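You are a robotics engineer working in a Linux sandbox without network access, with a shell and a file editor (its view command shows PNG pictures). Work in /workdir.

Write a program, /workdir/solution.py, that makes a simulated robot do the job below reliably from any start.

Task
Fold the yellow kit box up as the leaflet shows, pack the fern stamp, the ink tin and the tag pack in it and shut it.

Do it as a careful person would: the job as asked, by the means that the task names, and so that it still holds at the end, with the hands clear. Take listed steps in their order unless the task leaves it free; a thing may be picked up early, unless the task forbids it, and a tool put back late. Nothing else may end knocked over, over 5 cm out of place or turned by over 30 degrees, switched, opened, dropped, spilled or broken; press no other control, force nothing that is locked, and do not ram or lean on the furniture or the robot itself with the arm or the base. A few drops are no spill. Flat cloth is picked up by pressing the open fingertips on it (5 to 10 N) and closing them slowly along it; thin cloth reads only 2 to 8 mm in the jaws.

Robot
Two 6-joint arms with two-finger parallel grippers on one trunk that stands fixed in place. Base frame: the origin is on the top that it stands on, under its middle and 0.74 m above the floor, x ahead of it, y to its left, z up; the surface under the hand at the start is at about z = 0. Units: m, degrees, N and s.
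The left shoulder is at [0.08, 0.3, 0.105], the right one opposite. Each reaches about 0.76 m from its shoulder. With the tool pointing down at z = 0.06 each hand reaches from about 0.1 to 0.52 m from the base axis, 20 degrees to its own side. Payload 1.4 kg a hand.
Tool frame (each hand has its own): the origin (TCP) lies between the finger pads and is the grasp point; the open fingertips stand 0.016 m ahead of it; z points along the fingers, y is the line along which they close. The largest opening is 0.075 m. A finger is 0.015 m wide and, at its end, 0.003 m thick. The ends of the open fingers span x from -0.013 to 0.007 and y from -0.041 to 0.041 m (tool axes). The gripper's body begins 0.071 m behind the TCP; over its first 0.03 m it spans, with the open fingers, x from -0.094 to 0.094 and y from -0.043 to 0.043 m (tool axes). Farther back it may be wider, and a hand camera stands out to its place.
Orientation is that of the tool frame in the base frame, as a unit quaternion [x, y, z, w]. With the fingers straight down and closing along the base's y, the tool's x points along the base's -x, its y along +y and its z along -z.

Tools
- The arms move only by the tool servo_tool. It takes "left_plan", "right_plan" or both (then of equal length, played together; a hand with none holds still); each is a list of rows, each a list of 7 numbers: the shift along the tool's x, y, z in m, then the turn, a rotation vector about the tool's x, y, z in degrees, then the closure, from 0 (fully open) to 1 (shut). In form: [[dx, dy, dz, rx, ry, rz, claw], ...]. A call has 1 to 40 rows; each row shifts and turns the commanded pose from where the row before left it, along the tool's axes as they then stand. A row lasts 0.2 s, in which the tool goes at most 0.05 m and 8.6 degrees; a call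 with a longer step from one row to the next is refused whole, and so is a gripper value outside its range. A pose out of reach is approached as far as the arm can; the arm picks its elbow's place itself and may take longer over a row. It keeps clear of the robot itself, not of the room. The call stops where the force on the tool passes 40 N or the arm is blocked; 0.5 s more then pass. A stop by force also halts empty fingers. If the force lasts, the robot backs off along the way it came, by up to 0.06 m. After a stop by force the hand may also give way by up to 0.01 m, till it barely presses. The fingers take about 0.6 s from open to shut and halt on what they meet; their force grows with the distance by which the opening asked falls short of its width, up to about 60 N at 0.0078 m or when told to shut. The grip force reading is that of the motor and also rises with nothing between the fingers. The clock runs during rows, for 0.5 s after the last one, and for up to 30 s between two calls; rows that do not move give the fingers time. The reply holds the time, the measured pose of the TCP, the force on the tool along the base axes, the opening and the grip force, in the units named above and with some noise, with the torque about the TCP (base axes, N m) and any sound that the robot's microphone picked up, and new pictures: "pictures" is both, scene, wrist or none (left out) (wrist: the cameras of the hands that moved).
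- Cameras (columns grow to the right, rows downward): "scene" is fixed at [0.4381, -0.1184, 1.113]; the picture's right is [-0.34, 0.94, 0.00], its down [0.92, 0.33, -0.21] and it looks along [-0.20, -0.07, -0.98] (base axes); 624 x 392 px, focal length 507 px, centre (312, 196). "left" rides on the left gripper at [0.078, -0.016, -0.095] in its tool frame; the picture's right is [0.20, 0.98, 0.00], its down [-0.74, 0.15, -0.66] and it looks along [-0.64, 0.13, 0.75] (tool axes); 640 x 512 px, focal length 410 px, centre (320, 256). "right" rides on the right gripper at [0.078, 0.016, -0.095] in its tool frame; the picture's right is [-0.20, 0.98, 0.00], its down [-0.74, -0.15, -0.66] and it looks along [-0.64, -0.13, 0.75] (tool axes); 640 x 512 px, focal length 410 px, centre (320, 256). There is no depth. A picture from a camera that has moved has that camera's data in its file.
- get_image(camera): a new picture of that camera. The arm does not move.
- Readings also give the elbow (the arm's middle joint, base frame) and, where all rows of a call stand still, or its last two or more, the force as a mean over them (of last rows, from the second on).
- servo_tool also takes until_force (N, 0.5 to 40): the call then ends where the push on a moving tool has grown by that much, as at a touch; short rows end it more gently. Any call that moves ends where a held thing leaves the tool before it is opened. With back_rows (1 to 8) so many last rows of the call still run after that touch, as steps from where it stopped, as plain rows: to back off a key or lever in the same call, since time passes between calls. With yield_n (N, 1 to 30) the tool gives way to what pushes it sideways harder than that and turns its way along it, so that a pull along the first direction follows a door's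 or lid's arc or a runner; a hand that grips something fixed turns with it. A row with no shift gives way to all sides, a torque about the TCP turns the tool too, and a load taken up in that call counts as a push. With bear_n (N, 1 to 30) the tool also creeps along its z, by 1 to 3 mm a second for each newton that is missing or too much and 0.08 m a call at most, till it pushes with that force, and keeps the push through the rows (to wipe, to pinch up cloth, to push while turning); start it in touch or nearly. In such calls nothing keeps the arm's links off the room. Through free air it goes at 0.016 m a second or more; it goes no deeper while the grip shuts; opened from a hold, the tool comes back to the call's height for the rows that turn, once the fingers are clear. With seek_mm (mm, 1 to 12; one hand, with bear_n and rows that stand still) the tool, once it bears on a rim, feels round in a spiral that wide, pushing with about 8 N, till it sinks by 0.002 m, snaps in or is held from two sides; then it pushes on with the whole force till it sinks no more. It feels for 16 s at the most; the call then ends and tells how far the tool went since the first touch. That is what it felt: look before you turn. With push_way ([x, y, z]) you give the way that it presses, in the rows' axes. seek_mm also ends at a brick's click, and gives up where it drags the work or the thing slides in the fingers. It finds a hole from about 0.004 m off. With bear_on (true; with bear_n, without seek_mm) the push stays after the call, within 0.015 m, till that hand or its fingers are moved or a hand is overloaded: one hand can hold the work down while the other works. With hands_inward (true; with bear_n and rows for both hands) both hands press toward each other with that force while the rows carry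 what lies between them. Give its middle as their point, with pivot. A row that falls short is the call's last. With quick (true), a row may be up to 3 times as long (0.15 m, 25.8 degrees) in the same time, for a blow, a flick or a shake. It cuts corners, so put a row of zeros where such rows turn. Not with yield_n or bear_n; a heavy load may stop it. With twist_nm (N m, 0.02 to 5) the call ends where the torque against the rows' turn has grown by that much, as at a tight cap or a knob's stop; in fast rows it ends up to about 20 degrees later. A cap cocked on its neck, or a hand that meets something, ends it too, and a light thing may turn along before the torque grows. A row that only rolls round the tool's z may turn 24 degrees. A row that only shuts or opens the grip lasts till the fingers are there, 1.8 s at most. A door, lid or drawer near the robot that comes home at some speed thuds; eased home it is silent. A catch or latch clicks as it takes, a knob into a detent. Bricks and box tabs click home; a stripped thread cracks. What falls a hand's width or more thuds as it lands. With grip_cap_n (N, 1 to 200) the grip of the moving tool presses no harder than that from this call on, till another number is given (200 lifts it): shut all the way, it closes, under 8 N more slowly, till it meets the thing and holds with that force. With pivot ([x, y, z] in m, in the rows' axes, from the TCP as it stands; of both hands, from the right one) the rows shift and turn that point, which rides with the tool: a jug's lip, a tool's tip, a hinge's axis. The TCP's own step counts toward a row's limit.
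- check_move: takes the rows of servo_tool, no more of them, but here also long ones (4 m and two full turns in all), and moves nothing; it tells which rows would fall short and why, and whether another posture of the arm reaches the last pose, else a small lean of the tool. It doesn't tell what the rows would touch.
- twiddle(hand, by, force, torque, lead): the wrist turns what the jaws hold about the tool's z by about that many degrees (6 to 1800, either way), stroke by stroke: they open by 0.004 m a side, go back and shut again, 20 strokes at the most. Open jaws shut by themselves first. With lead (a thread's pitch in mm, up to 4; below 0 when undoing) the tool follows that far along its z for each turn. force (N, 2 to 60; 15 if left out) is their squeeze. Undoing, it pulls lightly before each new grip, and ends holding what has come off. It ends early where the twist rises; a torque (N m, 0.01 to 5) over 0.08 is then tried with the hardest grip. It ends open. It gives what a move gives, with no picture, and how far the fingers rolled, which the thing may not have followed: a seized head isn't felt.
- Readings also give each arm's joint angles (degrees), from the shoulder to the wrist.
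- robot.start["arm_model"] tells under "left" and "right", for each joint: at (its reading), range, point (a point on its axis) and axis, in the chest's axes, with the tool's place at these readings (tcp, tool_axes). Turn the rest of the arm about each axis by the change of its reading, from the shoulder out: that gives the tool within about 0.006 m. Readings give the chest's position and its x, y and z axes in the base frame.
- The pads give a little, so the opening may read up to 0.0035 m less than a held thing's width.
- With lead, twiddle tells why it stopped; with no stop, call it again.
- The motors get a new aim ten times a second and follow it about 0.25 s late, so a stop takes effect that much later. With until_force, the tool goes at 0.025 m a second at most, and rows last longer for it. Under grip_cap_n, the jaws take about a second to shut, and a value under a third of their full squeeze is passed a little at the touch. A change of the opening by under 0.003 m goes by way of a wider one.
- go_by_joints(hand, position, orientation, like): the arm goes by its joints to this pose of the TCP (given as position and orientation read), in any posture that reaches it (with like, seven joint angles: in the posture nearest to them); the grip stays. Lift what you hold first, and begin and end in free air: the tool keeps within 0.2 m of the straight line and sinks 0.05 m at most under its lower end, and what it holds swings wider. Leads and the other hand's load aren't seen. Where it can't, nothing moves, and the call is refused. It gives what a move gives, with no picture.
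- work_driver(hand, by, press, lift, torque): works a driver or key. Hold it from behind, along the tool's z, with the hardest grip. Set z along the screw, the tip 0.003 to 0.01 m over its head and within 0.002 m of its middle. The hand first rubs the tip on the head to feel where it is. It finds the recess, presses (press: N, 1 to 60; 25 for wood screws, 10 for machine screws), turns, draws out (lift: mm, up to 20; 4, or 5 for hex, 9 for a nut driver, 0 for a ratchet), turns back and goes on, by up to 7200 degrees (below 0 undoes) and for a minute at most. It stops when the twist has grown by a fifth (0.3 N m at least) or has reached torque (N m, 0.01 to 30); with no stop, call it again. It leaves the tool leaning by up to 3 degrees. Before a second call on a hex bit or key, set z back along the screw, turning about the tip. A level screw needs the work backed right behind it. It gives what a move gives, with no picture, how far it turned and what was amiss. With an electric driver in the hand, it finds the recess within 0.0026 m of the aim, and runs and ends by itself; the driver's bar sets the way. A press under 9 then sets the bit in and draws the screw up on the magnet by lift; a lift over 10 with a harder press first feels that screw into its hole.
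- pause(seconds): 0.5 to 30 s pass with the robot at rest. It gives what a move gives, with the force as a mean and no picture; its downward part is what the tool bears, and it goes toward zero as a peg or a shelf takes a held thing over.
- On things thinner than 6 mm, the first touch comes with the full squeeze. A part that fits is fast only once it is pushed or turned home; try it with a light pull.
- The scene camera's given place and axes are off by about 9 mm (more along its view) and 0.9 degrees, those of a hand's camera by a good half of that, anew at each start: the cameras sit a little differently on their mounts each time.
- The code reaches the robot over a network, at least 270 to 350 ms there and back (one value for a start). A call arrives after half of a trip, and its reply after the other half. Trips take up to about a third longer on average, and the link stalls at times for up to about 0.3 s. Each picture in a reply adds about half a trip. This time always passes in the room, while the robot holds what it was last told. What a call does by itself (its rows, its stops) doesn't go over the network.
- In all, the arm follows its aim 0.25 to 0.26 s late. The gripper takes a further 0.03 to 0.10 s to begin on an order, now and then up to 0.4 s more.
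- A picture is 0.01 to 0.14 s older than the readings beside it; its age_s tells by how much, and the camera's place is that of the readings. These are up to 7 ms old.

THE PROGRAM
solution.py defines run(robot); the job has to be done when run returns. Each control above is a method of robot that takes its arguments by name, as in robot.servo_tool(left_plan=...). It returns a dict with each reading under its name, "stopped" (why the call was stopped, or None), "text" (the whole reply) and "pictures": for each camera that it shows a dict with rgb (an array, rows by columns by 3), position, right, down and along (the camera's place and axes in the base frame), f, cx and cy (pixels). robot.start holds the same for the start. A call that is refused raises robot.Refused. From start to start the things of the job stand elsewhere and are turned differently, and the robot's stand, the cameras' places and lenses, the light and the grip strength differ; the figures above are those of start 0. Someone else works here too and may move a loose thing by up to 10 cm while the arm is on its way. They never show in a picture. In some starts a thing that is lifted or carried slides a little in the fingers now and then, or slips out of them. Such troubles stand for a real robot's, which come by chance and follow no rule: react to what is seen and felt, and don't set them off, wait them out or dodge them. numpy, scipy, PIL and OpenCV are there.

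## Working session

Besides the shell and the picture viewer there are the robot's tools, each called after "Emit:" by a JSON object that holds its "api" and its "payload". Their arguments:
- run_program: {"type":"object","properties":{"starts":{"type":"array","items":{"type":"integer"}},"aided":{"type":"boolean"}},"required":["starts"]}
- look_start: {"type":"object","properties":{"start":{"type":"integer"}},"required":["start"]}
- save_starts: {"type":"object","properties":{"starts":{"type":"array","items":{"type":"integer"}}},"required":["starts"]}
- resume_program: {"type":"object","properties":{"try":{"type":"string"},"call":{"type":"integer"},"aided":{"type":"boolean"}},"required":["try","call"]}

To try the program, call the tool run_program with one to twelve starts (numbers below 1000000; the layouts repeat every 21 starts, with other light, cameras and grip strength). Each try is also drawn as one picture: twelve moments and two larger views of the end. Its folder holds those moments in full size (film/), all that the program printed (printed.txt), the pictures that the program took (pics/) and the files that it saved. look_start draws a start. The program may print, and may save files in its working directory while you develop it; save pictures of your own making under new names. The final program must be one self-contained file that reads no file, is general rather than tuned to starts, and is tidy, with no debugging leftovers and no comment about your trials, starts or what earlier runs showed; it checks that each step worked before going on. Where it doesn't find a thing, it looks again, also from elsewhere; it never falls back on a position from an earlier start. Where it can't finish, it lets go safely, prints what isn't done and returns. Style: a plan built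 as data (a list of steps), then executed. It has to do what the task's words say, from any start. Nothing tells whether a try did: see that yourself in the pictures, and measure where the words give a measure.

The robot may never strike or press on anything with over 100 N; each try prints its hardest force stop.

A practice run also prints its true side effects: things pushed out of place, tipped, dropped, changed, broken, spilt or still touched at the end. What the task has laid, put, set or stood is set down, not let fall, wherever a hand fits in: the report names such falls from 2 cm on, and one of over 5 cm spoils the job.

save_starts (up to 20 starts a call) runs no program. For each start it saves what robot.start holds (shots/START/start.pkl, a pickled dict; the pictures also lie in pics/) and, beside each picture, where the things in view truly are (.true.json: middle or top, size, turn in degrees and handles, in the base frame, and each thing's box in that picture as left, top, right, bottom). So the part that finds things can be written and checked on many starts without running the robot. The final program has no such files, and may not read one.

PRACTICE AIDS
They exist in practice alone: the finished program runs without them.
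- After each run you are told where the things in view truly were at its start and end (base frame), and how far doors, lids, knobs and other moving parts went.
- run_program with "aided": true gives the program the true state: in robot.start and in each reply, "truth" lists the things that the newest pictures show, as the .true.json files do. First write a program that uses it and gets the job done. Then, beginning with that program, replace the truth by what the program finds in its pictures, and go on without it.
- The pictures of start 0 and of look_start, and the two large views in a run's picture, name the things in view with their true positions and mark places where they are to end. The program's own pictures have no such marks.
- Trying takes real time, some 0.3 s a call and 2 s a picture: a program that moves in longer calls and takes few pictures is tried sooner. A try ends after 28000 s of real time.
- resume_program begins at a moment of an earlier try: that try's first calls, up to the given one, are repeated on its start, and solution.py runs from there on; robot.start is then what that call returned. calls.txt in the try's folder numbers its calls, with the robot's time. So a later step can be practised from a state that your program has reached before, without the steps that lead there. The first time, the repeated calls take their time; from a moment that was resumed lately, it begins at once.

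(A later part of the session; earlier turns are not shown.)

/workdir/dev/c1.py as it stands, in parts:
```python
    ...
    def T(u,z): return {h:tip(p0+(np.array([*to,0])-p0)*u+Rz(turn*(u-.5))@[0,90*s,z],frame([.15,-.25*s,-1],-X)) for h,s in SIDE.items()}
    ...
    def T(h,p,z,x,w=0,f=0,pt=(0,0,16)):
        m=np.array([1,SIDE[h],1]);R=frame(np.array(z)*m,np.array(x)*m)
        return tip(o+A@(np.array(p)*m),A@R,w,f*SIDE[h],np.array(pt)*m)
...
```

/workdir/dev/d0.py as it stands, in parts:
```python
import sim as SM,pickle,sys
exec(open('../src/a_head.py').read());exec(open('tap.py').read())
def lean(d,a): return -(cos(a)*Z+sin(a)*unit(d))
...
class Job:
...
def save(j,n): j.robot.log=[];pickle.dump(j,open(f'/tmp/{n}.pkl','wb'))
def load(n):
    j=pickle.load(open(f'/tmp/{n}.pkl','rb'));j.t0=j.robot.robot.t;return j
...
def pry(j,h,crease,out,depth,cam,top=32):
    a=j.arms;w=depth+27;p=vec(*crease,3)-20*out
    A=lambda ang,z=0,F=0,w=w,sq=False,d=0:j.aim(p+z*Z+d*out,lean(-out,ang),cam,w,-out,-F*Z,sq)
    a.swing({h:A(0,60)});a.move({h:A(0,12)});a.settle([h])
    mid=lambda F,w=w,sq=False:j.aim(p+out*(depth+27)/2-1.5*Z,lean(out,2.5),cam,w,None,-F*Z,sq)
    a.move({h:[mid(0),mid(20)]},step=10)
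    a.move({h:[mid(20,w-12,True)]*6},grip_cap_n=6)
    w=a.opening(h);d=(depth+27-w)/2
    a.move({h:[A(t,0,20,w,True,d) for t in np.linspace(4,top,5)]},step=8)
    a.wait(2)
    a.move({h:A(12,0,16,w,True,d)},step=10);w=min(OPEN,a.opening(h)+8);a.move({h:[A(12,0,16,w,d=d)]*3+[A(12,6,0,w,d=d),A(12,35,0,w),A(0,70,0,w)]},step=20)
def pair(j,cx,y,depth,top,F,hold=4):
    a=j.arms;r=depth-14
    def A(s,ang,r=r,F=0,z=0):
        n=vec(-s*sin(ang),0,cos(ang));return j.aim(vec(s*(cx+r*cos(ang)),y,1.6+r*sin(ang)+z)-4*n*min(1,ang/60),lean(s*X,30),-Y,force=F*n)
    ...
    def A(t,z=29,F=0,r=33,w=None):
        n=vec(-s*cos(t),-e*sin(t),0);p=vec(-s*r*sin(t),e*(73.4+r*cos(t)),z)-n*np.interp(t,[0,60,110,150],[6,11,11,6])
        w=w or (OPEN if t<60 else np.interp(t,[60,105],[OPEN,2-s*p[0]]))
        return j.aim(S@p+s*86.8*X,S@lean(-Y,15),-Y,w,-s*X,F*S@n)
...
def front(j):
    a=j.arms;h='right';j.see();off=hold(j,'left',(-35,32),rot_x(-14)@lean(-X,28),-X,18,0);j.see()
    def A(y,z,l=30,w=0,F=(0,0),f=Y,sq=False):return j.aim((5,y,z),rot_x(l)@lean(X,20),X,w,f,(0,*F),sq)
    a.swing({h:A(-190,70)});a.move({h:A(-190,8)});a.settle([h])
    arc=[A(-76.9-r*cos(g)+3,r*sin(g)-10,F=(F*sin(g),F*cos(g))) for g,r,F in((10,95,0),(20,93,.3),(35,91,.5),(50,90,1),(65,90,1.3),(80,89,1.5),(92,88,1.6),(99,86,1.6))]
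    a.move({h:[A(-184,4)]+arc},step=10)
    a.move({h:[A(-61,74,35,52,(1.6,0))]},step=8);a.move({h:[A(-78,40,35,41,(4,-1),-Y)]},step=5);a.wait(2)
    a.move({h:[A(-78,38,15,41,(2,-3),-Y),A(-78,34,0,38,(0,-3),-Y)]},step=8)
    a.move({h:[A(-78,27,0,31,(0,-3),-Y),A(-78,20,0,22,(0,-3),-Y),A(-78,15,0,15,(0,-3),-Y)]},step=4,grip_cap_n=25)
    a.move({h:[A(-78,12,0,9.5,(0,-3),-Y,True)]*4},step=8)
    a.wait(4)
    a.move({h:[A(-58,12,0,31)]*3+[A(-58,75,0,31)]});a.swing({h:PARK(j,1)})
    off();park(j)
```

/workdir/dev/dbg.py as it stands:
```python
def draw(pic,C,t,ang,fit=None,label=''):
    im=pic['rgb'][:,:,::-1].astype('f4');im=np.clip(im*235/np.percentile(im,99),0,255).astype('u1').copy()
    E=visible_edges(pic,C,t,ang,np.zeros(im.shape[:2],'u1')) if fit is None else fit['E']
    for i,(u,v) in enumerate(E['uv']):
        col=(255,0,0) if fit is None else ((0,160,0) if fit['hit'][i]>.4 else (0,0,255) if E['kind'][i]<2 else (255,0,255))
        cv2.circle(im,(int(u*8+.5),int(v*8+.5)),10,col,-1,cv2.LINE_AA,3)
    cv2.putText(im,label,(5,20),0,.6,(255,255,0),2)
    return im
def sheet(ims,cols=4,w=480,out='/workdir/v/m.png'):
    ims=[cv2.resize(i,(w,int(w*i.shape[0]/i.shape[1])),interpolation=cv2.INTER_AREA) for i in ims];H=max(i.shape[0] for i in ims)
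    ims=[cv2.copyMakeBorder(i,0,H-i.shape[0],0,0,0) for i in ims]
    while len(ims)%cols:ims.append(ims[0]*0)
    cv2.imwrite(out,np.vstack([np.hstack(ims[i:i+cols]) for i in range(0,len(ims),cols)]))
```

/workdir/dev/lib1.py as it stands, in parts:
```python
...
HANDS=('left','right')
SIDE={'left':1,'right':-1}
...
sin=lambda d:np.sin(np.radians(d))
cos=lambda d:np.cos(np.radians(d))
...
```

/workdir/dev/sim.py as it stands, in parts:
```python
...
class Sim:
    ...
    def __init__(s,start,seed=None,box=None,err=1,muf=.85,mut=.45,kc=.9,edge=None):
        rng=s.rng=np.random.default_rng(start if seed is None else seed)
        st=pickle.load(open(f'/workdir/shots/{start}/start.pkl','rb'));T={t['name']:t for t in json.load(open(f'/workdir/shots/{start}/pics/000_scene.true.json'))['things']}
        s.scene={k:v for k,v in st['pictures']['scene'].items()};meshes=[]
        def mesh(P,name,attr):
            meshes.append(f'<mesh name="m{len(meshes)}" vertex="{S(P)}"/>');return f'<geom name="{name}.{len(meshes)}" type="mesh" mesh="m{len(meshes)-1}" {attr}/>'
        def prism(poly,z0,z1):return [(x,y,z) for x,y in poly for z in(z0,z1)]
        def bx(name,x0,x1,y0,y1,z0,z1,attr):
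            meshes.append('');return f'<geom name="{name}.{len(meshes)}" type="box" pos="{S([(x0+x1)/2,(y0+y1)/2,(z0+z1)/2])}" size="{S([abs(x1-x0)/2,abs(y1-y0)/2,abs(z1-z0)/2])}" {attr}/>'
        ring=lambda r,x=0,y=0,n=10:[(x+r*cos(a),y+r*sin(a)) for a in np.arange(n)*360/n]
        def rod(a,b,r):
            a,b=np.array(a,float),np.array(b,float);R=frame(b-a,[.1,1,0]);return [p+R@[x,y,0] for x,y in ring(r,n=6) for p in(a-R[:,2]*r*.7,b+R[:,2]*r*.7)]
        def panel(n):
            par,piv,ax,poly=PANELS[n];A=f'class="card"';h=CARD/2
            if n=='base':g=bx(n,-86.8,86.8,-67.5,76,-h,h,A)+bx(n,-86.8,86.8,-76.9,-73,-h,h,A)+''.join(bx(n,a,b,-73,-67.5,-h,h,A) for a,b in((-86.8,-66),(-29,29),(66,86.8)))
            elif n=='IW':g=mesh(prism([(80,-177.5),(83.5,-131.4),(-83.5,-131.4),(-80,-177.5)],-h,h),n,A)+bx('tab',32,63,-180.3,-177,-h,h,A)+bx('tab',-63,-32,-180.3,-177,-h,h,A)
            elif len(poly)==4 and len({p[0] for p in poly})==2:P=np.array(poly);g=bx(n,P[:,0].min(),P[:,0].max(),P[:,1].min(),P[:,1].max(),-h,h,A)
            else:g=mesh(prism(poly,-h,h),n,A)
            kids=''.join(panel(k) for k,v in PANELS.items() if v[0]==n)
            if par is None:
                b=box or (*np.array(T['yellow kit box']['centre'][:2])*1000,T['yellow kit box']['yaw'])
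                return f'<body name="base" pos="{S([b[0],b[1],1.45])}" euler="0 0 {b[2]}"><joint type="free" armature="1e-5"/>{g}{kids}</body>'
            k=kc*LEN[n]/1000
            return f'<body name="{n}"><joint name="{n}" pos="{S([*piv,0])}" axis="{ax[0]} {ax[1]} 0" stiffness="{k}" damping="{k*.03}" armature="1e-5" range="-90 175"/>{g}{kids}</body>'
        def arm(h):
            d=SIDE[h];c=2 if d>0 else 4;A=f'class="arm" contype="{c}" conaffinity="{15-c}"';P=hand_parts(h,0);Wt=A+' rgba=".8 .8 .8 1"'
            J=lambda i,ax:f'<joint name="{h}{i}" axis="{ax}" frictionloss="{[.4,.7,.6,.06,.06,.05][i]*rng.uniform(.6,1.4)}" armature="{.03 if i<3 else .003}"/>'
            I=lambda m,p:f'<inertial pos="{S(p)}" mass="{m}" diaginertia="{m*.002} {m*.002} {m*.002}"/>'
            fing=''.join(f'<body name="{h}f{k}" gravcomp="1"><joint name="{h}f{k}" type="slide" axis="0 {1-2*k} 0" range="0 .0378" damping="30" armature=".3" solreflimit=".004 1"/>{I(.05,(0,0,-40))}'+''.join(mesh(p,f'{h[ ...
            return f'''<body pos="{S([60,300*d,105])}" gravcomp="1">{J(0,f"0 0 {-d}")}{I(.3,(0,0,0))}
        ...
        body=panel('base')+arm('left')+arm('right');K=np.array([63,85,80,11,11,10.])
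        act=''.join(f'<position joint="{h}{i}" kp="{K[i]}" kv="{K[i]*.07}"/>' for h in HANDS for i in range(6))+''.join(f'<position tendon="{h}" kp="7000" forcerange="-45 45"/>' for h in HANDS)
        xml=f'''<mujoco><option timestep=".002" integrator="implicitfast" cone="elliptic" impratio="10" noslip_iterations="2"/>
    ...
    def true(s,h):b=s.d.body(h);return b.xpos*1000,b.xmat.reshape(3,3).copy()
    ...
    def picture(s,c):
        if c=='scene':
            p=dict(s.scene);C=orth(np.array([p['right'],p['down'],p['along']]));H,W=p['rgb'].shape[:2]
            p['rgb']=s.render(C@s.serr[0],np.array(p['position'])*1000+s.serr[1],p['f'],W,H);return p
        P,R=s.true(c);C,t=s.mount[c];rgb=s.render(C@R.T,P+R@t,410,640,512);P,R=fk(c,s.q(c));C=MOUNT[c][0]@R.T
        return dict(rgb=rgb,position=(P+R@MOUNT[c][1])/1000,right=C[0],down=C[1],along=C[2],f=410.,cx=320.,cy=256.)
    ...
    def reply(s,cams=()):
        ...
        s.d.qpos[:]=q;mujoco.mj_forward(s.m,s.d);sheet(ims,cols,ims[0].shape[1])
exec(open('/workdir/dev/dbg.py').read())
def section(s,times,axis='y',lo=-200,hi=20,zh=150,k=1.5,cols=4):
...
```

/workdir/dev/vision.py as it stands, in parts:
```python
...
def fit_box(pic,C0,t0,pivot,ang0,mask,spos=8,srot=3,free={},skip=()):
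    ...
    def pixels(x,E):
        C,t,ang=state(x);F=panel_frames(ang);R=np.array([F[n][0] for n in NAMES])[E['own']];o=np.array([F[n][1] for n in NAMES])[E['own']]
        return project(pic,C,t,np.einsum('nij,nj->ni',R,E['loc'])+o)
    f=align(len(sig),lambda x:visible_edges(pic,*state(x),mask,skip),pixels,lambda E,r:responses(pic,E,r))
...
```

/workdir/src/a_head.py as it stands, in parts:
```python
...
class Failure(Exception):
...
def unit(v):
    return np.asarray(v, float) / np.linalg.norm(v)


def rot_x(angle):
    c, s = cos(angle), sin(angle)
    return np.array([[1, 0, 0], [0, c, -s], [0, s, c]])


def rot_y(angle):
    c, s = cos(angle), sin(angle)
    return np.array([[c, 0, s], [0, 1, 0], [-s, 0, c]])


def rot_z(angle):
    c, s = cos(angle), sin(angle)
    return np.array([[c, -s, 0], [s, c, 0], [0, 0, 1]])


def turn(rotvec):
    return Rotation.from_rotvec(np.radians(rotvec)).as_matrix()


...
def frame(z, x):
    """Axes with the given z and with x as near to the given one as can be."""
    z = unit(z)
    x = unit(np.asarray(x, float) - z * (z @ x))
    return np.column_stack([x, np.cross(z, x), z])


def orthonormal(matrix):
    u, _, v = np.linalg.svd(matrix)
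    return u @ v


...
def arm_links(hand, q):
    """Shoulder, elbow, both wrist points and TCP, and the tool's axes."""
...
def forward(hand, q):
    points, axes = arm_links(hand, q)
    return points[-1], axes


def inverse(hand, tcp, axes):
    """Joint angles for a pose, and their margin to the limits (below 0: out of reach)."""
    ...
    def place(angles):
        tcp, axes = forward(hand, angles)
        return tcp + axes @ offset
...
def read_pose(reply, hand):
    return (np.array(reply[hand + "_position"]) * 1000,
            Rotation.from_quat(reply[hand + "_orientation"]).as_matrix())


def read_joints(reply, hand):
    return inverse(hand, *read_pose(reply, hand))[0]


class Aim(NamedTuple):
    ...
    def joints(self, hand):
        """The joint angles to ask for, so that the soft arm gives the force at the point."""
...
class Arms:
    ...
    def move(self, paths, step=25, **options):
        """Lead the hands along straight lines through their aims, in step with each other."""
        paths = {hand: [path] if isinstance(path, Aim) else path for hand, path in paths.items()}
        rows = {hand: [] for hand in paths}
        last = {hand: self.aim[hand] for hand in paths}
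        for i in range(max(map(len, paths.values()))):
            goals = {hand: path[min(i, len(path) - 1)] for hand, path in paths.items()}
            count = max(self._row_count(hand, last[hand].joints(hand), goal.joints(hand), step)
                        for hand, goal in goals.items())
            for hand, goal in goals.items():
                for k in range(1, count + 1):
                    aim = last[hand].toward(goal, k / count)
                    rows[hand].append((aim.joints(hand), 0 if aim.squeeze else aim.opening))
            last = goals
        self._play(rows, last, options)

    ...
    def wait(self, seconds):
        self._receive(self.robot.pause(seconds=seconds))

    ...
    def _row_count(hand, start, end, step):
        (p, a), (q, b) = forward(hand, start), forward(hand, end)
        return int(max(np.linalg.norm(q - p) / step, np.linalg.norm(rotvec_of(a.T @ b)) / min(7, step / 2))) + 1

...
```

View /workdir/v/m.png

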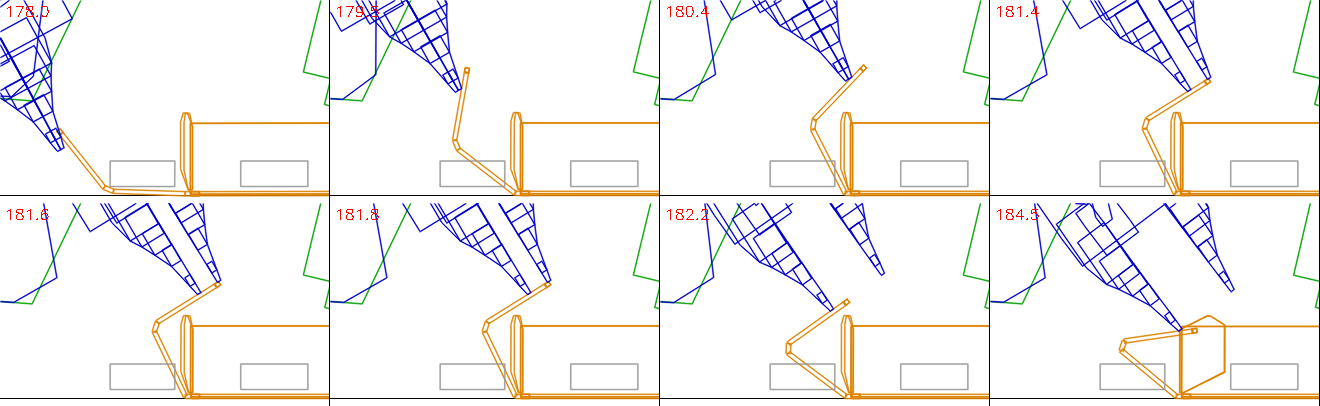

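```bash
cd /workdir/dev; python3 - <<'E'
s=open('../src/a_head.py').read()
s=s.replace("""            count = max(self._row_count(hand, last[hand].joints(hand), goal.joints(hand), step)
                        for hand, goal in goals.items())""","""            count = max(max(self._row_count(hand, last[hand].joints(hand), goal.joints(hand), step),
                            int(abs(goal.opening - last[hand].opening) * 2 / step))
                        for hand, goal in goals.items())""")
open('../src/a_head.py','w').write(s)
s=open('d0.py').read()
a=s.index("    a.move({h:[A(-61,74");b=s.index("    a.move({h:[A(-78,27")
s=s[:a]+'''    a.wait(2)
    a.move({h:[A(-110,72),A(-140,50),A(-135,22),A(-112,22,F=(1,0)),A(-98,30,25,F=(2,1)),A(-78,37,20,F=(4,0))]},step=10);a.wait(3)
    a.move({h:[A(-105,32,25),A(-135,45,25),A(-135,68,25,60)]},step=20)
    a.move({h:[A(-85,68,25,60,(1.5,0)),A(-55,68,25,60,(2,-1)),A(-40,57,25,56,(1.5,-2)),A(-78,37,20,43,(0,-2),-Y),A(-78,34,0,38,(0,-3),-Y)]},step=8)
'''+s[b:]
open('d0.py','w').write(s)
E
cat > t.py <<'E'
exec(open('d0.py').read())
j=load('ears');j.robot.quiet=False;front(j);save(j,'front');t=j.robot.robot.t;SM.section(j.robot.robot,t-np.array([23,21,20,19,18,17,16,12]),zh=110,lo=-140,hi=0,k=2.3)
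E
time python3 t.py
```

```text
#74 front t181 rF-5,1,4 w-0  FW=70 IW=37 WT=39  
#75 front t184  IW=36  
#76 front t189 rF-10,-4,-1 w-0  FW=91 IW=18 LFE=94 RFE=94 WT=19 {'IW-rfingroot': 2} 
#78 front t195 rF5,-4,-2 w60  FW=50 LFE=85 RFE=87  
#79 front t200 rF-6,-2,2 w39  FW=91 IW=59 LFE=94 LS=87 RFE=94 RS=87 WT=65  
#80 front t203 rF5,1,8 w18  IW=84 LFE=90 LS=89 RFE=90 RS=89 WT=81  
#81 front t205 rF4,0,11 w9  IW=107 WT=73  
#83 front t211 rF1,-1,-3 w31  FW=52 IW=62 LFE=85 LS=77 RFE=87 RS=77 WT=41  
real	0m6.164s
user	0m6.262s
sys	0m0.036s
```

```bash
cd /workdir/src; cat > b_model.py <<'E'

# ---------------------------------------------------------------- shapes

CARD = 2.8
SIDE_X, SIDE_DEPTH = 86.8, 47.9
EAR_Y = 73.4
FRONT_Y, TOP_Y, INNER_Y, INNER_DEPTH = -76.9, -124.7, -131.4, 46.1
BACK_Y, LID_Y, FLAP_Y, FLAP_DEPTH = 76, 124.6, 267.7, 39
WING_X, WING_DEPTH = 81.7, 40
SLOTS = [[(a, -73), (a, -67.5), (b, -67.5), (b, -73)] for a, b in ((29, 66), (-66, -29))]
SIGN = {"left": -1, "right": 1}     # along the box's x


class Panel(NamedTuple):
    parent: str
    crease: tuple       # a point of its crease in the flat blank
    axis: tuple         # it folds up about this
    outline: list


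def blank_panels():
    def mirrored(*half):
        return list(half) + [(-x, y) for x, y in reversed(half)]

    panels = {
        "base": Panel("", (0, 0), (1, 0), mirrored((SIDE_X, FRONT_Y), (SIDE_X, BACK_Y))),
        "front wall": Panel("base", (0, FRONT_Y), (-1, 0), mirrored((88, TOP_Y), (88, FRONT_Y))),
        "wall top": Panel("front wall", (0, TOP_Y), (-1, 0), mirrored((83.5, INNER_Y), (83.5, TOP_Y))),
        "inner wall": Panel("wall top", (0, INNER_Y), (-1, 0), mirrored(
            (30, -177.5), (32, -180.5), (63, -180.5), (65, -177.5), (80, -177.5), (83.5, INNER_Y))),
        "back wall": Panel("base", (0, BACK_Y), (1, 0), mirrored((SIDE_X, BACK_Y), (SIDE_X, LID_Y))),
        "lid": Panel("back wall", (0, LID_Y), (1, 0), mirrored((WING_X, LID_Y), (WING_X, FLAP_Y))),
        "flap": Panel("lid", (0, FLAP_Y), (1, 0), mirrored((78, FLAP_Y), (65, FLAP_Y + FLAP_DEPTH)))}
    for name, sign in SIGN.items():
        def placed(*outline):
            return [(sign * x, y) for x, y in outline][::sign]

        panels[name + " side"] = Panel("base", (sign * SIDE_X, 0), (0, -sign), placed(
            (SIDE_X, -EAR_Y), (134.7, -EAR_Y), (134.7, EAR_Y), (SIDE_X, EAR_Y)))
        panels[name + " front ear"] = Panel(name + " side", (0, -EAR_Y), (-1, 0), placed(
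            (89.5, -132.7), (122, -132.7), (132.7, -113), (132.7, -EAR_Y), (89.5, -EAR_Y)))
        panels[name + " back ear"] = Panel(name + " side", (0, EAR_Y), (1, 0), placed(
            (89.5, EAR_Y), (132.7, EAR_Y), (132.7, 110), (122, 128.2), (89.5, 128.2)))
        panels[name + " wing"] = Panel("lid", (sign * WING_X, 0), (0, -sign), placed(
            (WING_X, 130.5), (93, 134.3), (104.4, 145.6), (114.3, 159.8), (121.7, 176), (121.7, 246),
            (WING_X, 261.5)))
    return panels


PANELS = blank_panels()
FOLDS = [name for name in PANELS if name not in ("base", "wall top")]   # the wall top goes with the inner wall


def panel_frames(folds):
    """For each panel, the turn and shift that take it from the flat blank to its place."""
    frames = {"base": (np.eye(3), vec(0, 0, 1.6))}
    for name, panel in PANELS.items():
        if panel.parent:
            angle = folds["inner wall" if name == "wall top" else name]
            fold = rot_x(panel.axis[0] * angle) if panel.axis[0] else rot_y(panel.axis[1] * angle)
            crease = vec(*panel.crease, 0)
            axes, shift = frames[panel.parent]
            frames[name] = axes @ fold, shift + axes @ (crease - fold @ crease)
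    return frames


def panel_corners(folds):
    return [np.pad(PANELS[name].outline, ((0, 0), (0, 1))) @ axes.T + shift
            for name, (axes, shift) in panel_frames(folds).items()]


def rim_samples(name, spacing=3.5):
    """Rows of point, direction, outward direction and 'is a crease' along a panel's rim."""
    others = [np.array(panel.outline, "f4") for other, panel in PANELS.items() if other != name]
    rows = []
    for ring in [PANELS[name].outline] + (SLOTS if name == "base" else []):
        for start, end in zip(np.array(ring, float), np.roll(ring, -1, 0)):
            length = np.linalg.norm(end - start)
            along = (end - start) / length
            out = vec(along[1], -along[0])
            count = int((length - 2) / spacing)
            for share in (np.arange(count) + .5) / max(count, 1):
                point = start + along * (1 + (length - 2) * share)
                crease = any(cv2.pointPolygonTest(o, tuple(point + .5 * out), False) > 0 for o in others)
                rows.append([*point, 0, *along, 0, *out, 0, crease])
    return np.array(rows)


def hull_planes(outline):
    hull = cv2.convexHull(np.array(outline, "f4"))[:, 0].astype(float)
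    normals = np.array([unit((y, -x)) for x, y in np.roll(hull, -1, 0) - hull])
    return normals, (normals * hull).sum(1)


RIMS = {name: rim_samples(name) for name in PANELS}
HULLS = {name: hull_planes(panel.outline) for name, panel in PANELS.items()}

# Sections of a finger: tool z, least and greatest tool x, thickness.
FINGER_SECTIONS = [(16, -5.6, 6, 2.5), (8, -12.5, 6.5, 4), (-11, -29, 6.5, 7.5), (-24, -41, 6.5, 13),
                   (-34, -58, 7, 17.5), (-42, -90, 7, 22), (-60, -94, 7, 26)]
# The outline of a finger as its own camera sees it, from the pad.
FINGER_OUTLINE = np.array([(6.3, 18.5, -38), (6, 7.5, -11), (6, 2.9, 14.7), (5.7, 2.2, 16),
                           (5.7, .1, 16), (-5.5, .1, 16), (-22.2, .2, -4), (-40.4, 1.6, -24)])


def block(xs, ys, zs):
    return np.array([(x, y, z) for x in xs for y in ys for z in zs], float)


def rod(start, end, radius):
    axes = frame(end - start, (.1, 1, .01))
    ring = np.array([axes @ (cos(a), sin(a), 0) for a in range(0, 360, 45)]) * radius
    return np.vstack([ring + start - axes[:, 2] * radius, ring + end + axes[:, 2] * radius])


def arm_shapes(hand, q, opening, whole=True):
    """Convex pieces of the gripper, and with whole of the rest of the arm too."""
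    (shoulder, elbow, wrist, knuckle, tcp), axes = arm_links(hand, q)
    pieces = [block((-88, 0), (-48, 48), (-85, -60))]
    for sign in (1, -1):
        rings = [block((low, high), (sign * opening / 2, sign * (opening / 2 + thick)), (z,))
                 for z, low, high, thick in FINGER_SECTIONS]
        pieces += [np.vstack(pair) for pair in zip(rings, rings[1:])]
    if whole:
        camera_y = -16 * SIDE[hand]
        pieces += [block((-20, 98), (camera_y - 15, camera_y + 15), (-119, -92)),
                   rod(vec(-44, 0, -115), vec(-44, 0, -170), 32)]
    pieces = [piece @ axes.T + tcp for piece in pieces]
    if whole:
        pieces += [rod(shoulder, elbow, 45), rod(elbow, wrist, 55), rod(wrist, knuckle, 48)]
    return pieces

E
cat > c_vision.py <<'E'

# ---------------------------------------------------------------- pictures

class Camera(NamedTuple):
    axes: np.ndarray        # rows: right, down, along
    place: np.ndarray
    focal: float
    centre: np.ndarray

    def project(self, points):
        local = (points - self.place) @ self.axes.T
        return local[..., :2] / np.maximum(local[..., 2:], 1) * self.focal + self.centre

    def carried(self, axes, shift):
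        """This camera after a turn about the origin and a shift."""
        return self._replace(axes=self.axes @ axes.T, place=axes @ self.place + shift)

    def within(self, axes, origin):
        """This camera as told in another frame."""
        return self.carried(axes.T, -axes.T @ origin)

    def nudged(self, error, pivot=None):
        pivot = self.place if pivot is None else pivot
        axes = turn(error[3:])
        return self.carried(axes, pivot - axes @ pivot + error[:3])

    def cover(self, shape, pieces):
        """The pixels that these convex pieces cover."""
        mask = np.zeros(shape, "u1")
        for piece in pieces:
            piece = piece[(piece - self.place) @ self.axes[2] > 8]
            if len(piece) > 2:
                cv2.fillConvexPoly(mask, cv2.convexHull(self.project(piece).clip(-4000, 4000).round().astype("i4")), 1)
        return mask


class Shot:
    """A picture with the readings that go with it."""

    def __init__(self, name, picture, reply):
        self.name = name
        self.camera = Camera(orthonormal(np.array([picture[key] for key in ("right", "down", "along")])),
                             np.array(picture["position"]) * 1000, picture["f"],
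                             vec(picture["cx"], picture["cy"]) - .5)
        self.joints = {hand: read_joints(reply, hand) for hand in HANDS}
        self.openings = {hand: reply[hand + "_width"] * 1000 for hand in HANDS}
        self.rgb = cv2.GaussianBlur(np.asarray(picture["rgb"], "f4"), (0, 0), .7)
        red, green, blue = cv2.split(self.rgb)
        self.yellow = np.clip(((np.minimum(red, green * 1.2) - blue) / (red + 6) - .42) / .2, 0, 1)
        self.light = (red + green) / 2 + 4
        self.hidden = np.zeros(self.light.shape, "u1")


def sample(image, pixels):
    pixels = pixels.astype("f4")
    return cv2.remap(image, pixels[..., 0], pixels[..., 1], cv2.INTER_LINEAR, borderMode=cv2.BORDER_REPLICATE)


def grown(mask, pixels):
    return cv2.dilate(mask.astype("u1"), cv2.getStructuringElement(cv2.MORPH_ELLIPSE, (2 * pixels + 1,) * 2))


# ---------------------------------------------------------------- fitting edges

OUTLINE, CUT, SHADE = range(3)      # card before the room, a cut edge before card, card before card


class Edges(NamedTuple):
    pixels: np.ndarray
    normals: np.ndarray
    weights: np.ndarray
    kinds: np.ndarray
    points: np.ndarray = None       # in the flat blank
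    panels: np.ndarray = None


def first_card(frames, eye, points, own, margin=0):
    """The share of the way from the eye to each point at which another panel is met."""
    nearest = np.full(len(points), np.inf)
    for index, (name, (axes, shift)) in enumerate(frames.items()):
        start, rays = (eye - shift) @ axes, (points - eye) @ axes
        normals, limits = HULLS[name]
        for face in (-CARD / 2, CARD / 2):
            share = (face - start[2]) / np.where(np.abs(rays[:, 2]) < 1e-9, 1e-9, rays[:, 2])
            spots = start[:2] + share[:, None] * rays[:, :2]
            met = (share > 0) & ((spots @ normals.T - limits).max(1) < margin) & (own != index)
            nearest = np.where(met, np.minimum(nearest, share), nearest)
    return nearest


def box_edges(shot, camera, folds):
    """The edges of the box that a camera, told in the box frame, should show."""
    frames = panel_frames(folds)
    parts = []
    for index, (name, (axes, shift)) in enumerate(frames.items()):
        rim = RIMS[name]
        flat = rim[:, :3] + Z * np.sign((camera.place - shift) @ axes[:, 2]) * CARD / 2
        parts.append((flat, flat @ axes.T + shift, rim[:, 3:6] @ axes.T, rim[:, 6:9] @ axes.T,
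                      rim[:, 9] > 0, np.full(len(rim), index)))
    columns = [np.concatenate(column) for column in zip(*parts)]
    pixels = camera.project(columns[1])
    seen = ((columns[1] - camera.place) @ camera.axes[2] > 25) \
        & (pixels > 3).all(1) & (pixels < np.array(shot.hidden.shape[::-1]) - 4).all(1)
    seen[seen] = shot.hidden[pixels[seen, 1].astype(int), pixels[seen, 0].astype(int)] == 0
    flat, points, along, out, crease, own, pixels = (column[seen] for column in columns + [pixels])

    distance = np.linalg.norm(points - camera.place, axis=1)
    scale = camera.focal / distance
    tangents = camera.project(points + along) - pixels
    lengths = np.linalg.norm(tangents, axis=1) + 1e-9
    normals = tangents[:, ::-1] * (1, -1) / lengths[:, None]
    breadth = ((camera.project(points + out) - pixels) * normals).sum(1)
    normals *= np.sign(breadth)[:, None]
    beyond = points + normals @ camera.axes[:2] * (4 + 2 / scale)[:, None]
    backed = np.isfinite(first_card(frames, camera.place, beyond, own))
    cut_width = (out * (camera.place - points)).sum(1) / distance * CARD * scale
    kinds = np.where(backed, np.where(cut_width > 1.2, CUT, SHADE), OUTLINE)
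    seen = (first_card(frames, camera.place, points, own, .5) > 1 - 2.5 / distance) \
        & (np.abs(breadth) > .12 * scale) & ~(backed & crease)
    return Edges(*(column[seen] for column in (pixels, normals, np.minimum(1, lengths / 1.5), kinds, flat, own)))


def profiles(image, edges, reach):
    """The image across each edge point."""
    pixels = edges.pixels[:, None] + edges.normals[:, None] * np.arange(-reach - 4, reach + 5)[:, None]
    aside = edges.normals[:, None, ::-1] * (-1.5, 1.5)
    return sum(sample(image, pixels + k * aside) for k in (-1, 0, 1)) / 3


def strongest(steps, belief):
    """The four likeliest edges of each profile: how likely each is, and where."""
    before, middle, after = steps[:, :-2], steps[:, 1:-1], steps[:, 2:]
    belief = np.minimum(2, belief[:, 1:-1]) * ((middle >= before) & (middle > after))
    fine = np.clip(.5 * (before - after) / np.minimum(before - 2 * middle + after, -1e-6), -.5, .5)
    places = np.arange(middle.shape[1]) - middle.shape[1] // 2 + fine
    best = np.argsort(-belief, 1)[:, :4]
    return np.take_along_axis(belief, best, 1).clip(0, 1), np.take_along_axis(places, best, 1)


def card_steps(shot, edges, reach):
    if not len(edges.pixels):
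        return np.zeros((0, 4)), np.zeros((0, 4))
    yellow, light = profiles(shot.yellow, edges, reach), profiles(shot.light, edges, reach)
    card = yellow * light
    drop = (card[:, 3:-5] - card[:, 5:-3]) / light[:, 1:-7]
    shade = 2 * np.abs(light[:, 3:-5] - light[:, 5:-3]) / (light[:, 3:-5] + light[:, 5:-3])
    shaded = edges.kinds[:, None] == SHADE
    belief = np.where(shaded, np.minimum(shade * 5 - .15, .7) * yellow[:, 7:-1], drop * 2.2 - .12)
    return strongest(np.where(shaded, shade, drop), belief * yellow[:, 1:-7])


class Match(NamedTuple):
    """Model edges beside the edges found near them."""
    weights: np.ndarray
    kinds: np.ndarray
    slopes: np.ndarray      # pixels across the edge per unit of each unknown
    belief: np.ndarray
    places: np.ndarray


class Fit(NamedTuple):
    score: float
    values: np.ndarray
    information: np.ndarray
    share: float            # of the clear edges that were found


def slopes_of(pixels_at, values, edges):
    return np.column_stack([((pixels_at(values + .01 * d) - edges.pixels) * edges.normals).sum(1) / .01
                            for d in np.eye(len(values))])


def descend(match, values, change, widths):
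    """Draw the model to the found edges, minding those within ever smaller widths."""
    for width in widths:
        pull = match.belief * np.exp(-.5 * ((match.places - (match.slopes @ change)[:, None]) / width) ** 2)
        total = pull.sum(1)
        goal = (pull * match.places).sum(1) / (total + 1e-9)
        trust = match.weights * total / (total + .15) / (2 * width * width)
        information = (match.slopes.T * trust) @ match.slopes + np.eye(len(values))
        change = np.linalg.solve(information, match.slopes.T @ (trust * goal) - values)
    found = match.weights * np.minimum(1, 1.5 * pull.max(1, initial=0))
    clear = match.kinds != SHADE
    score = found.sum() - .3 * match.weights[clear].sum() - 1.5 * ((values + change) ** 2).sum()
    return Fit(score, values + change, information, found[clear].sum() / (match.weights[clear].sum() + 3))


def align(count, match_at, reach):
    """The best values of so many unknowns, each with a prior of 0 +- 1."""
    origin = np.zeros(count)
    match = match_at(origin, reach)
    widths = np.geomspace(.43 * reach, 3, 8)
    guesses = np.random.default_rng(0).normal(size=(48, count)) * .9
    guesses[:3] = 0
    rough = [descend(match, origin, guess, widths[i % 3:]) for i, guess in enumerate(guesses)]
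    seeds = [origin]
    for fit in sorted(rough, key=lambda fit: -fit.score):
        apart = [np.abs(match.slopes @ (fit.values - seed)).sum() / (len(match.kinds) + 1) for seed in seeds]
        if len(seeds) < 4 and min(apart) > 2.5:
            seeds.append(fit.values)
    fits = []
    for values in seeds:
        for near, widths in ((24, (8, 6, 4, 3)), (10, (3, 2, 2)), (6, (1.5, 1.2, 1.2))):
            fit = descend(match_at(values, near), values, origin, widths)
            values = fit.values
        fits.append(fit)
    return max(fits, key=lambda fit: fit.score)


def mount_error(shot, mount):
    """How a hand's camera truly sits, from where it shows its own fingers."""
    spread = vec(4.5, 3.5, 5, .35, .35, .35)
    rows = [((start + (end - start) * share + Y * shot.openings[shot.name] / 2) * (1, sign, 1),
             unit(end - start) * (sign, 1, sign))
            for sign in (1, -1) for start, end in zip(FINGER_OUTLINE, FINGER_OUTLINE[1:])
            for count in [max(3, int(np.linalg.norm(end - start)))] for share in (np.arange(count) + .5) / count]
    points, along = map(np.array, zip(*rows))

    def pixels_at(values, points=points):
        return mount.nudged(values * spread).project(points)

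    def match_at(values, reach):
        pixels = pixels_at(values)
        normals = np.array([unit((-y, x)) for x, y in pixels_at(values, points + .1 * along) - pixels])
        edges = Edges(pixels, normals, np.ones(len(points)), np.full(len(points), OUTLINE))
        light = profiles(np.log(shot.light + 6), edges, reach)
        rise = light[:, 5:-3] - light[:, 3:-5]
        return Match(edges.weights, edges.kinds, slopes_of(pixels_at, values, edges),
                     *strongest(np.abs(rise), np.maximum(rise, -.5 * rise) * 4 - .15))

    return align(6, match_at, 60).values * spread


# ---------------------------------------------------------------- the table from above

CELL = 3
GRID_X, GRID_Y = np.arange(-60, 760, CELL), np.arange(-720, 560, CELL)


def cell_of(points):
    """Column and row in a map of the table."""
    return (np.asarray(points)[..., 1::-1] - (GRID_Y[0], GRID_X[0])) / CELL


def from_above(image, camera, height=0, outside=0):
    """A picture laid out on a level plane: rows along x, columns along y."""
    x, y = np.meshgrid(GRID_X, GRID_Y, indexing="ij")
    pixels = camera.project(np.dstack([x, y, np.full(x.shape, height)])).astype("f4")
    return cv2.remap(image.astype("f4"), pixels[..., 0], pixels[..., 1], cv2.INTER_LINEAR, borderValue=outside)


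def stencil(outlines, radius):
    """A small map, with the origin in its middle, in which the outlines are filled."""
    half = int(radius / CELL)
    mask = np.zeros((2 * half + 1,) * 2, "u1")
    for outline in outlines:
        cv2.fillPoly(mask, [(outline[:, 1::-1] / CELL + half).round().astype("i4")], 1)
    return mask


def overlap(chart, pattern):
    return cv2.filter2D(chart.astype("f4"), -1, pattern.astype("f4"), borderType=cv2.BORDER_CONSTANT)


# ---------------------------------------------------------------- keeping track

class Tracker:
    """Estimates the box's pose and folds together with the errors of the arms and cameras."""

    BOX, SCENE, ANGLES = np.arange(3), np.arange(3, 9), np.arange(21, 21 + len(FOLDS))
    OFFSETS = {"left": np.arange(9, 15), "right": np.arange(15, 21)}
    OFFSET_SPREAD = vec(1, 1, 1, 2.2, 2.2, 2.2)
    SHOT_SPREAD = vec(.7, .7, .7, .25, .25, .25)

    def __init__(self, start):
        self.state = np.zeros(21 + len(FOLDS))
        spread = np.r_[30, 30, 5, 6, 6, 12, .6, .6, .6, self.OFFSET_SPREAD, self.OFFSET_SPREAD, [.3] * len(FOLDS)]
        self.cov = np.diag(spread ** 2)
        self.given_mounts = {}
        for hand in HANDS:
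            tcp, axes = read_pose(start, hand)
            self.given_mounts[hand] = Shot(hand, start["pictures"][hand], start).camera.within(axes, tcp)
        self.mounts = dict(self.given_mounts)

    @property
    def pose(self):
        return self.state[self.BOX]

    @property
    def folds(self):
        return dict(zip(FOLDS, self.state[self.ANGLES]))

    def reset(self, indices, values, spread):
        self.state[indices] = values
        self.cov[indices] = 0
        self.cov[:, indices] = 0
        self.cov[indices, indices] = np.square(spread)

    def expect_pose(self, spread, pose=None):
        self.reset(self.BOX, self.pose if pose is None else pose, (spread, spread, spread / 3))

    def expect_folds(self, folds, spread=6):
        for name, angle in folds.items():
            self.reset(self.ANGLES[FOLDS.index(name)], angle, spread)

    def camera(self, shot, state=None, error=np.zeros(6)):
        state = self.state if state is None else state
        if shot.name == "scene":
            return shot.camera.nudged(state[self.SCENE]).nudged(error, vec(*state[:2], 0))
        given = self.given_mounts[shot.name]
        axes = shot.camera.axes.T @ given.axes
        read = inverse(shot.name, shot.camera.place - axes @ given.place, axes)[0]
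        tcp, axes = forward(shot.name, read + state[self.OFFSETS[shot.name]])
        return self.mounts[shot.name].carried(axes, tcp).nudged(error, tcp)

    def box_view(self, shot, state, error=np.zeros(6)):
        """The camera in the box frame, and the folds."""
        camera = self.camera(shot, state, error).within(rot_z(state[2]), vec(*state[:2], 0))
        return camera, dict(zip(FOLDS, state[self.ANGLES]))

    def mark_arms(self, shot):
        pieces = [piece for hand in HANDS for piece in arm_shapes(
            hand, shot.joints[hand] + self.state[self.OFFSETS[hand]], shot.openings[hand], hand != shot.name)]
        shot.hidden = grown(self.camera(shot).cover(shot.light.shape, pieces), 5)

    def fit_mount(self, hand, shots):
        given = self.given_mounts[hand]
        self.mounts[hand] = given.nudged(np.median([mount_error(shot, given) for shot in shots], 0))

    def search(self, shot):
        """Find the box anywhere on the table by its outline; tells how much of it is yellow."""
        self.mark_arms(shot)
        camera = self.camera(shot)
        chart = from_above((shot.yellow - .5) * (1 - shot.hidden), camera)
        ray = vec(260, -80, 0) - camera.place
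        best = (-np.inf,)
        for yaw in range(-180, 180, 3):
            corners = [outline @ rot_z(yaw).T for outline in panel_corners(self.folds)]
            inside = stencil([c - np.outer(c[:, 2] / ray[2], ray) for c in corners], 340).astype("f4")
            score = overlap(chart, 2 * inside - grown(inside, 4))
            row, column = np.unravel_index(score.argmax(), score.shape)
            if score.max() > best[0]:
                share = .5 + overlap(chart, inside)[row, column] / inside.sum()
                best = score.max(), (GRID_X[row], GRID_Y[column], yaw), share
        self.expect_pose(10, best[1])
        return best[2]

    def fit(self, shots, reach):
        size = len(self.state)
        root = np.linalg.cholesky(self.cov + 1e-9 * np.eye(size))

        def match_one(number, shot, values, reach):
            def view(values):
                error = values[size + 6 * number:][:6] * self.SHOT_SPREAD
                return self.box_view(shot, self.state + root @ values[:size], error)

            def pixels_at(values):
                camera, folds = view(values)
                axes, shifts = (np.array(part)[edges.panels] for part in zip(*panel_frames(folds).values()))
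                return camera.project(np.einsum("nij,nj->ni", axes, edges.points) + shifts)

            edges = box_edges(shot, *view(values))
            return edges.weights, edges.kinds, slopes_of(pixels_at, values, edges), *card_steps(shot, edges, reach)

        def match_at(values, reach):
            parts = [match_one(number, shot, values, reach) for number, shot in enumerate(shots)]
            return Match(*map(np.concatenate, zip(*parts)))

        fit = align(size + 6 * len(shots), match_at, reach)
        prior = np.eye(len(fit.values))
        cov = np.linalg.inv(prior + (fit.information - prior) / 4)[:size, :size]   # neighbouring points err alike
        return fit, self.state + root @ fit.values[:size], root @ cov @ root.T

    def support(self, shots, state):
        """How well the pictures bear out a state, by its edges and by its area."""
        total = 0
        for shot in shots:
            camera, folds = self.box_view(shot, state)
            edges = box_edges(shot, camera, folds)
            belief, places = card_steps(shot, edges, 6)
            found = np.minimum(1, 1.5 * (belief * np.exp(-.5 * (places / 2.2) ** 2)).max(1, initial=0))
            total += edges.weights @ (found - .3 * (edges.kinds != SHADE))
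            area = camera.cover(shot.light.shape, panel_corners(folds)) > shot.hidden
            total += (shot.yellow[area] - .5).sum() / 60
        return total

    def update(self, shots, doubts=(), reach=50):
        """Fit the estimate to pictures; doubts lists, fold by fold, other states worth trying."""
        for shot in shots:
            self.mark_arms(shot)
        for indices in self.OFFSETS.values():
            self.cov[indices, indices] += (.03 * self.OFFSET_SPREAD) ** 2
        fit, state, cov = self.fit(shots, reach)
        better = {}
        for options in doubts:
            states = [state] + [self.with_folds(state, option) for option in options]
            choice = np.argmax([self.support(shots, s) - 4 * (s is not state) for s in states])
            if choice:
                state = states[choice]
                better.update(options[choice - 1])
        if better:
            self.expect_folds(better, 4)
            fit, state, cov = self.fit(shots, reach)
        if fit.share > .5:
            self.state, self.cov = state, cov
        return fit.share

    def with_folds(self, state, folds):
        state = state.copy()
        state[self.ANGLES[[FOLDS.index(name) for name in folds]]] = list(folds.values())
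        return state

E
cd ../dev; cat > ld.py <<'E'
import pickle,json,time,sys,glob
for _f in sorted(glob.glob('/workdir/src/[a-c]_*.py')):exec(compile(open(_f).read(),_f,'exec'))
np.set_printoptions(precision=1,suppress=True,linewidth=200)
exec(open('/workdir/dev/dbg.py').read())
def overlay(T,shot,label='',state=None):
    im=shot.rgb[:,:,::-1];im=(np.clip(im/np.percentile(im,99.5),0,1)**.8*250).astype('u1').copy()
    E=box_edges(shot,*T.box_view(shot,T.state if state is None else state));b,p=card_steps(shot,E,6);hit=(b*np.exp(-.5*(p/2.5)**2)).max(1,initial=0)
    for (u,v),k,g in zip(E.pixels,E.kinds,hit):cv2.circle(im,(int(u*8+.5),int(v*8+.5)),9,(0,170,0) if g>.3 else (0,0,255) if k<2 else (255,0,255),-1,cv2.LINE_AA,3)
    im[cv2.morphologyEx(shot.hidden,cv2.MORPH_GRADIENT,np.ones((2,2)))>0]=(255,120,0)
    cv2.putText(im,label,(5,22),0,.7,(255,255,0),2);return im
def start(i):return pickle.load(open(f'/workdir/shots/{i}/start.pkl','rb')),{t['name']:t for t in json.load(open(f'/workdir/shots/{i}/pics/000_scene.true.json'))['things']}
E
cat > t.py <<'E'
exec(open('ld.py').read())
ims=[]
for i in range(40):
    st,tr=start(i);T=Tracker(st);s=Shot('scene',st['pictures']['scene'],st);t0=time.time();sh=T.search(s);t1=time.time();p=T.pose.copy();f=T.update([s],reach=24)
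    b=tr['yellow kit box'];print(i,round(sh,2),round(f,2),T.pose-[b['centre'][0]*1000,b['centre'][1]*1000,b['yaw']],end=' | ' if i%3<2 else '\n')
    if i<12:
        im=from_above(s.rgb,T.camera(s))[:,:,::-1];ims.append((np.clip(im/np.percentile(im,99.5),0,1)**.8*250).astype('u1'))
print(t1-t0,time.time()-t1);sheet(ims,3,427)
E
python3 t.py
```

```text
0 0.94 0.96 [-6.6 14.7  0.7] | 1 0.91 0.84 [ 3.7 26.4 -0.1] | 2 0.96 0.96 [-4.7  9.5 -0.1]
3 0.94 0.94 [ 1.5 12.8  0.3] | 4 0.92 0.96 [10.8  2.9 -0.7] | 5 0.94 0.91 [-2.4  7.7 -0.3]
6 0.95 0.96 [31.8 -7.7  0.7] | 7 0.94 0.94 [ 12.2 -11.7  -0.1] | 8 0.96 0.86 [-11.9 -16.4   1.1]
9 0.94 0.88 [ 17.1 -21.3   0.9] | 10 0.95 0.96 [-14.1  -3.6  -0.9] | 11 0.95 0.94 [-8.6 12.8 -0.4]
12 0.96 0.84 [  4.7 -22.5   0.3] | 13 0.94 0.95 [-17.9 -17.5  -0.2] | 14 0.94 0.96 [-16.1  -7.7   0.4]
15 0.94 0.96 [ 1.5 -7.9 -0.1] | 16 0.94 0.94 [ -9.2 -17.9  -0.7] | 17 0.95 0.95 [-1.5  0.2 -0.5]
18 0.98 0.97 [-3.6 13.1 -1.1] | 19 0.94 0.93 [-15.4   2.2   0.6] | 20 0.98 0.97 [-3.3 -0.7 -0.6]
21 0.93 0.96 [ -3.7 -22.5   0.5] | 22 0.94 0.86 [-9.3 -5.8  0.4] | 23 0.95 0.95 [-26.5   8.3   0.3]
24 0.94 0.93 [-1.2 10.5  1. ] | 25 0.95 0.95 [ 1.4 -7.2  0.4] | 26 0.93 0.95 [-6.1  1.  -0.1]
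27 0.96 0.94 [-12.4   3.8   0.5] | 28 0.93 0.94 [-20.2 -10.6   0.4] | 29 0.88 0.82 [25.7 13.8  0.7]
30 0.91 0.86 [-21.4  15.9   0.1] | 31 0.98 0.95 [-0.3  3.2 -0.2] | 32 0.84 0.92 [ 17.6 -10.6  -1.1]
33 0.95 0.83 [ -4.9 -13.1   0.7] | 34 0.93 0.96 [-4.3  6.2 -0.7] | 35 0.94 0.94 [ -7.4 -15.7  -0.1]
36 0.96 0.92 [ 3.5 14.2  0.7] | 37 0.93 0.95 [-7.3 -2.9 -0.2] | 38 0.96 0.95 [-2.1  6.4  0.1]
39 0.94 0.95 [19.5  1.3 -0.8] | 0.9623076915740967 0.11387181282043457
```

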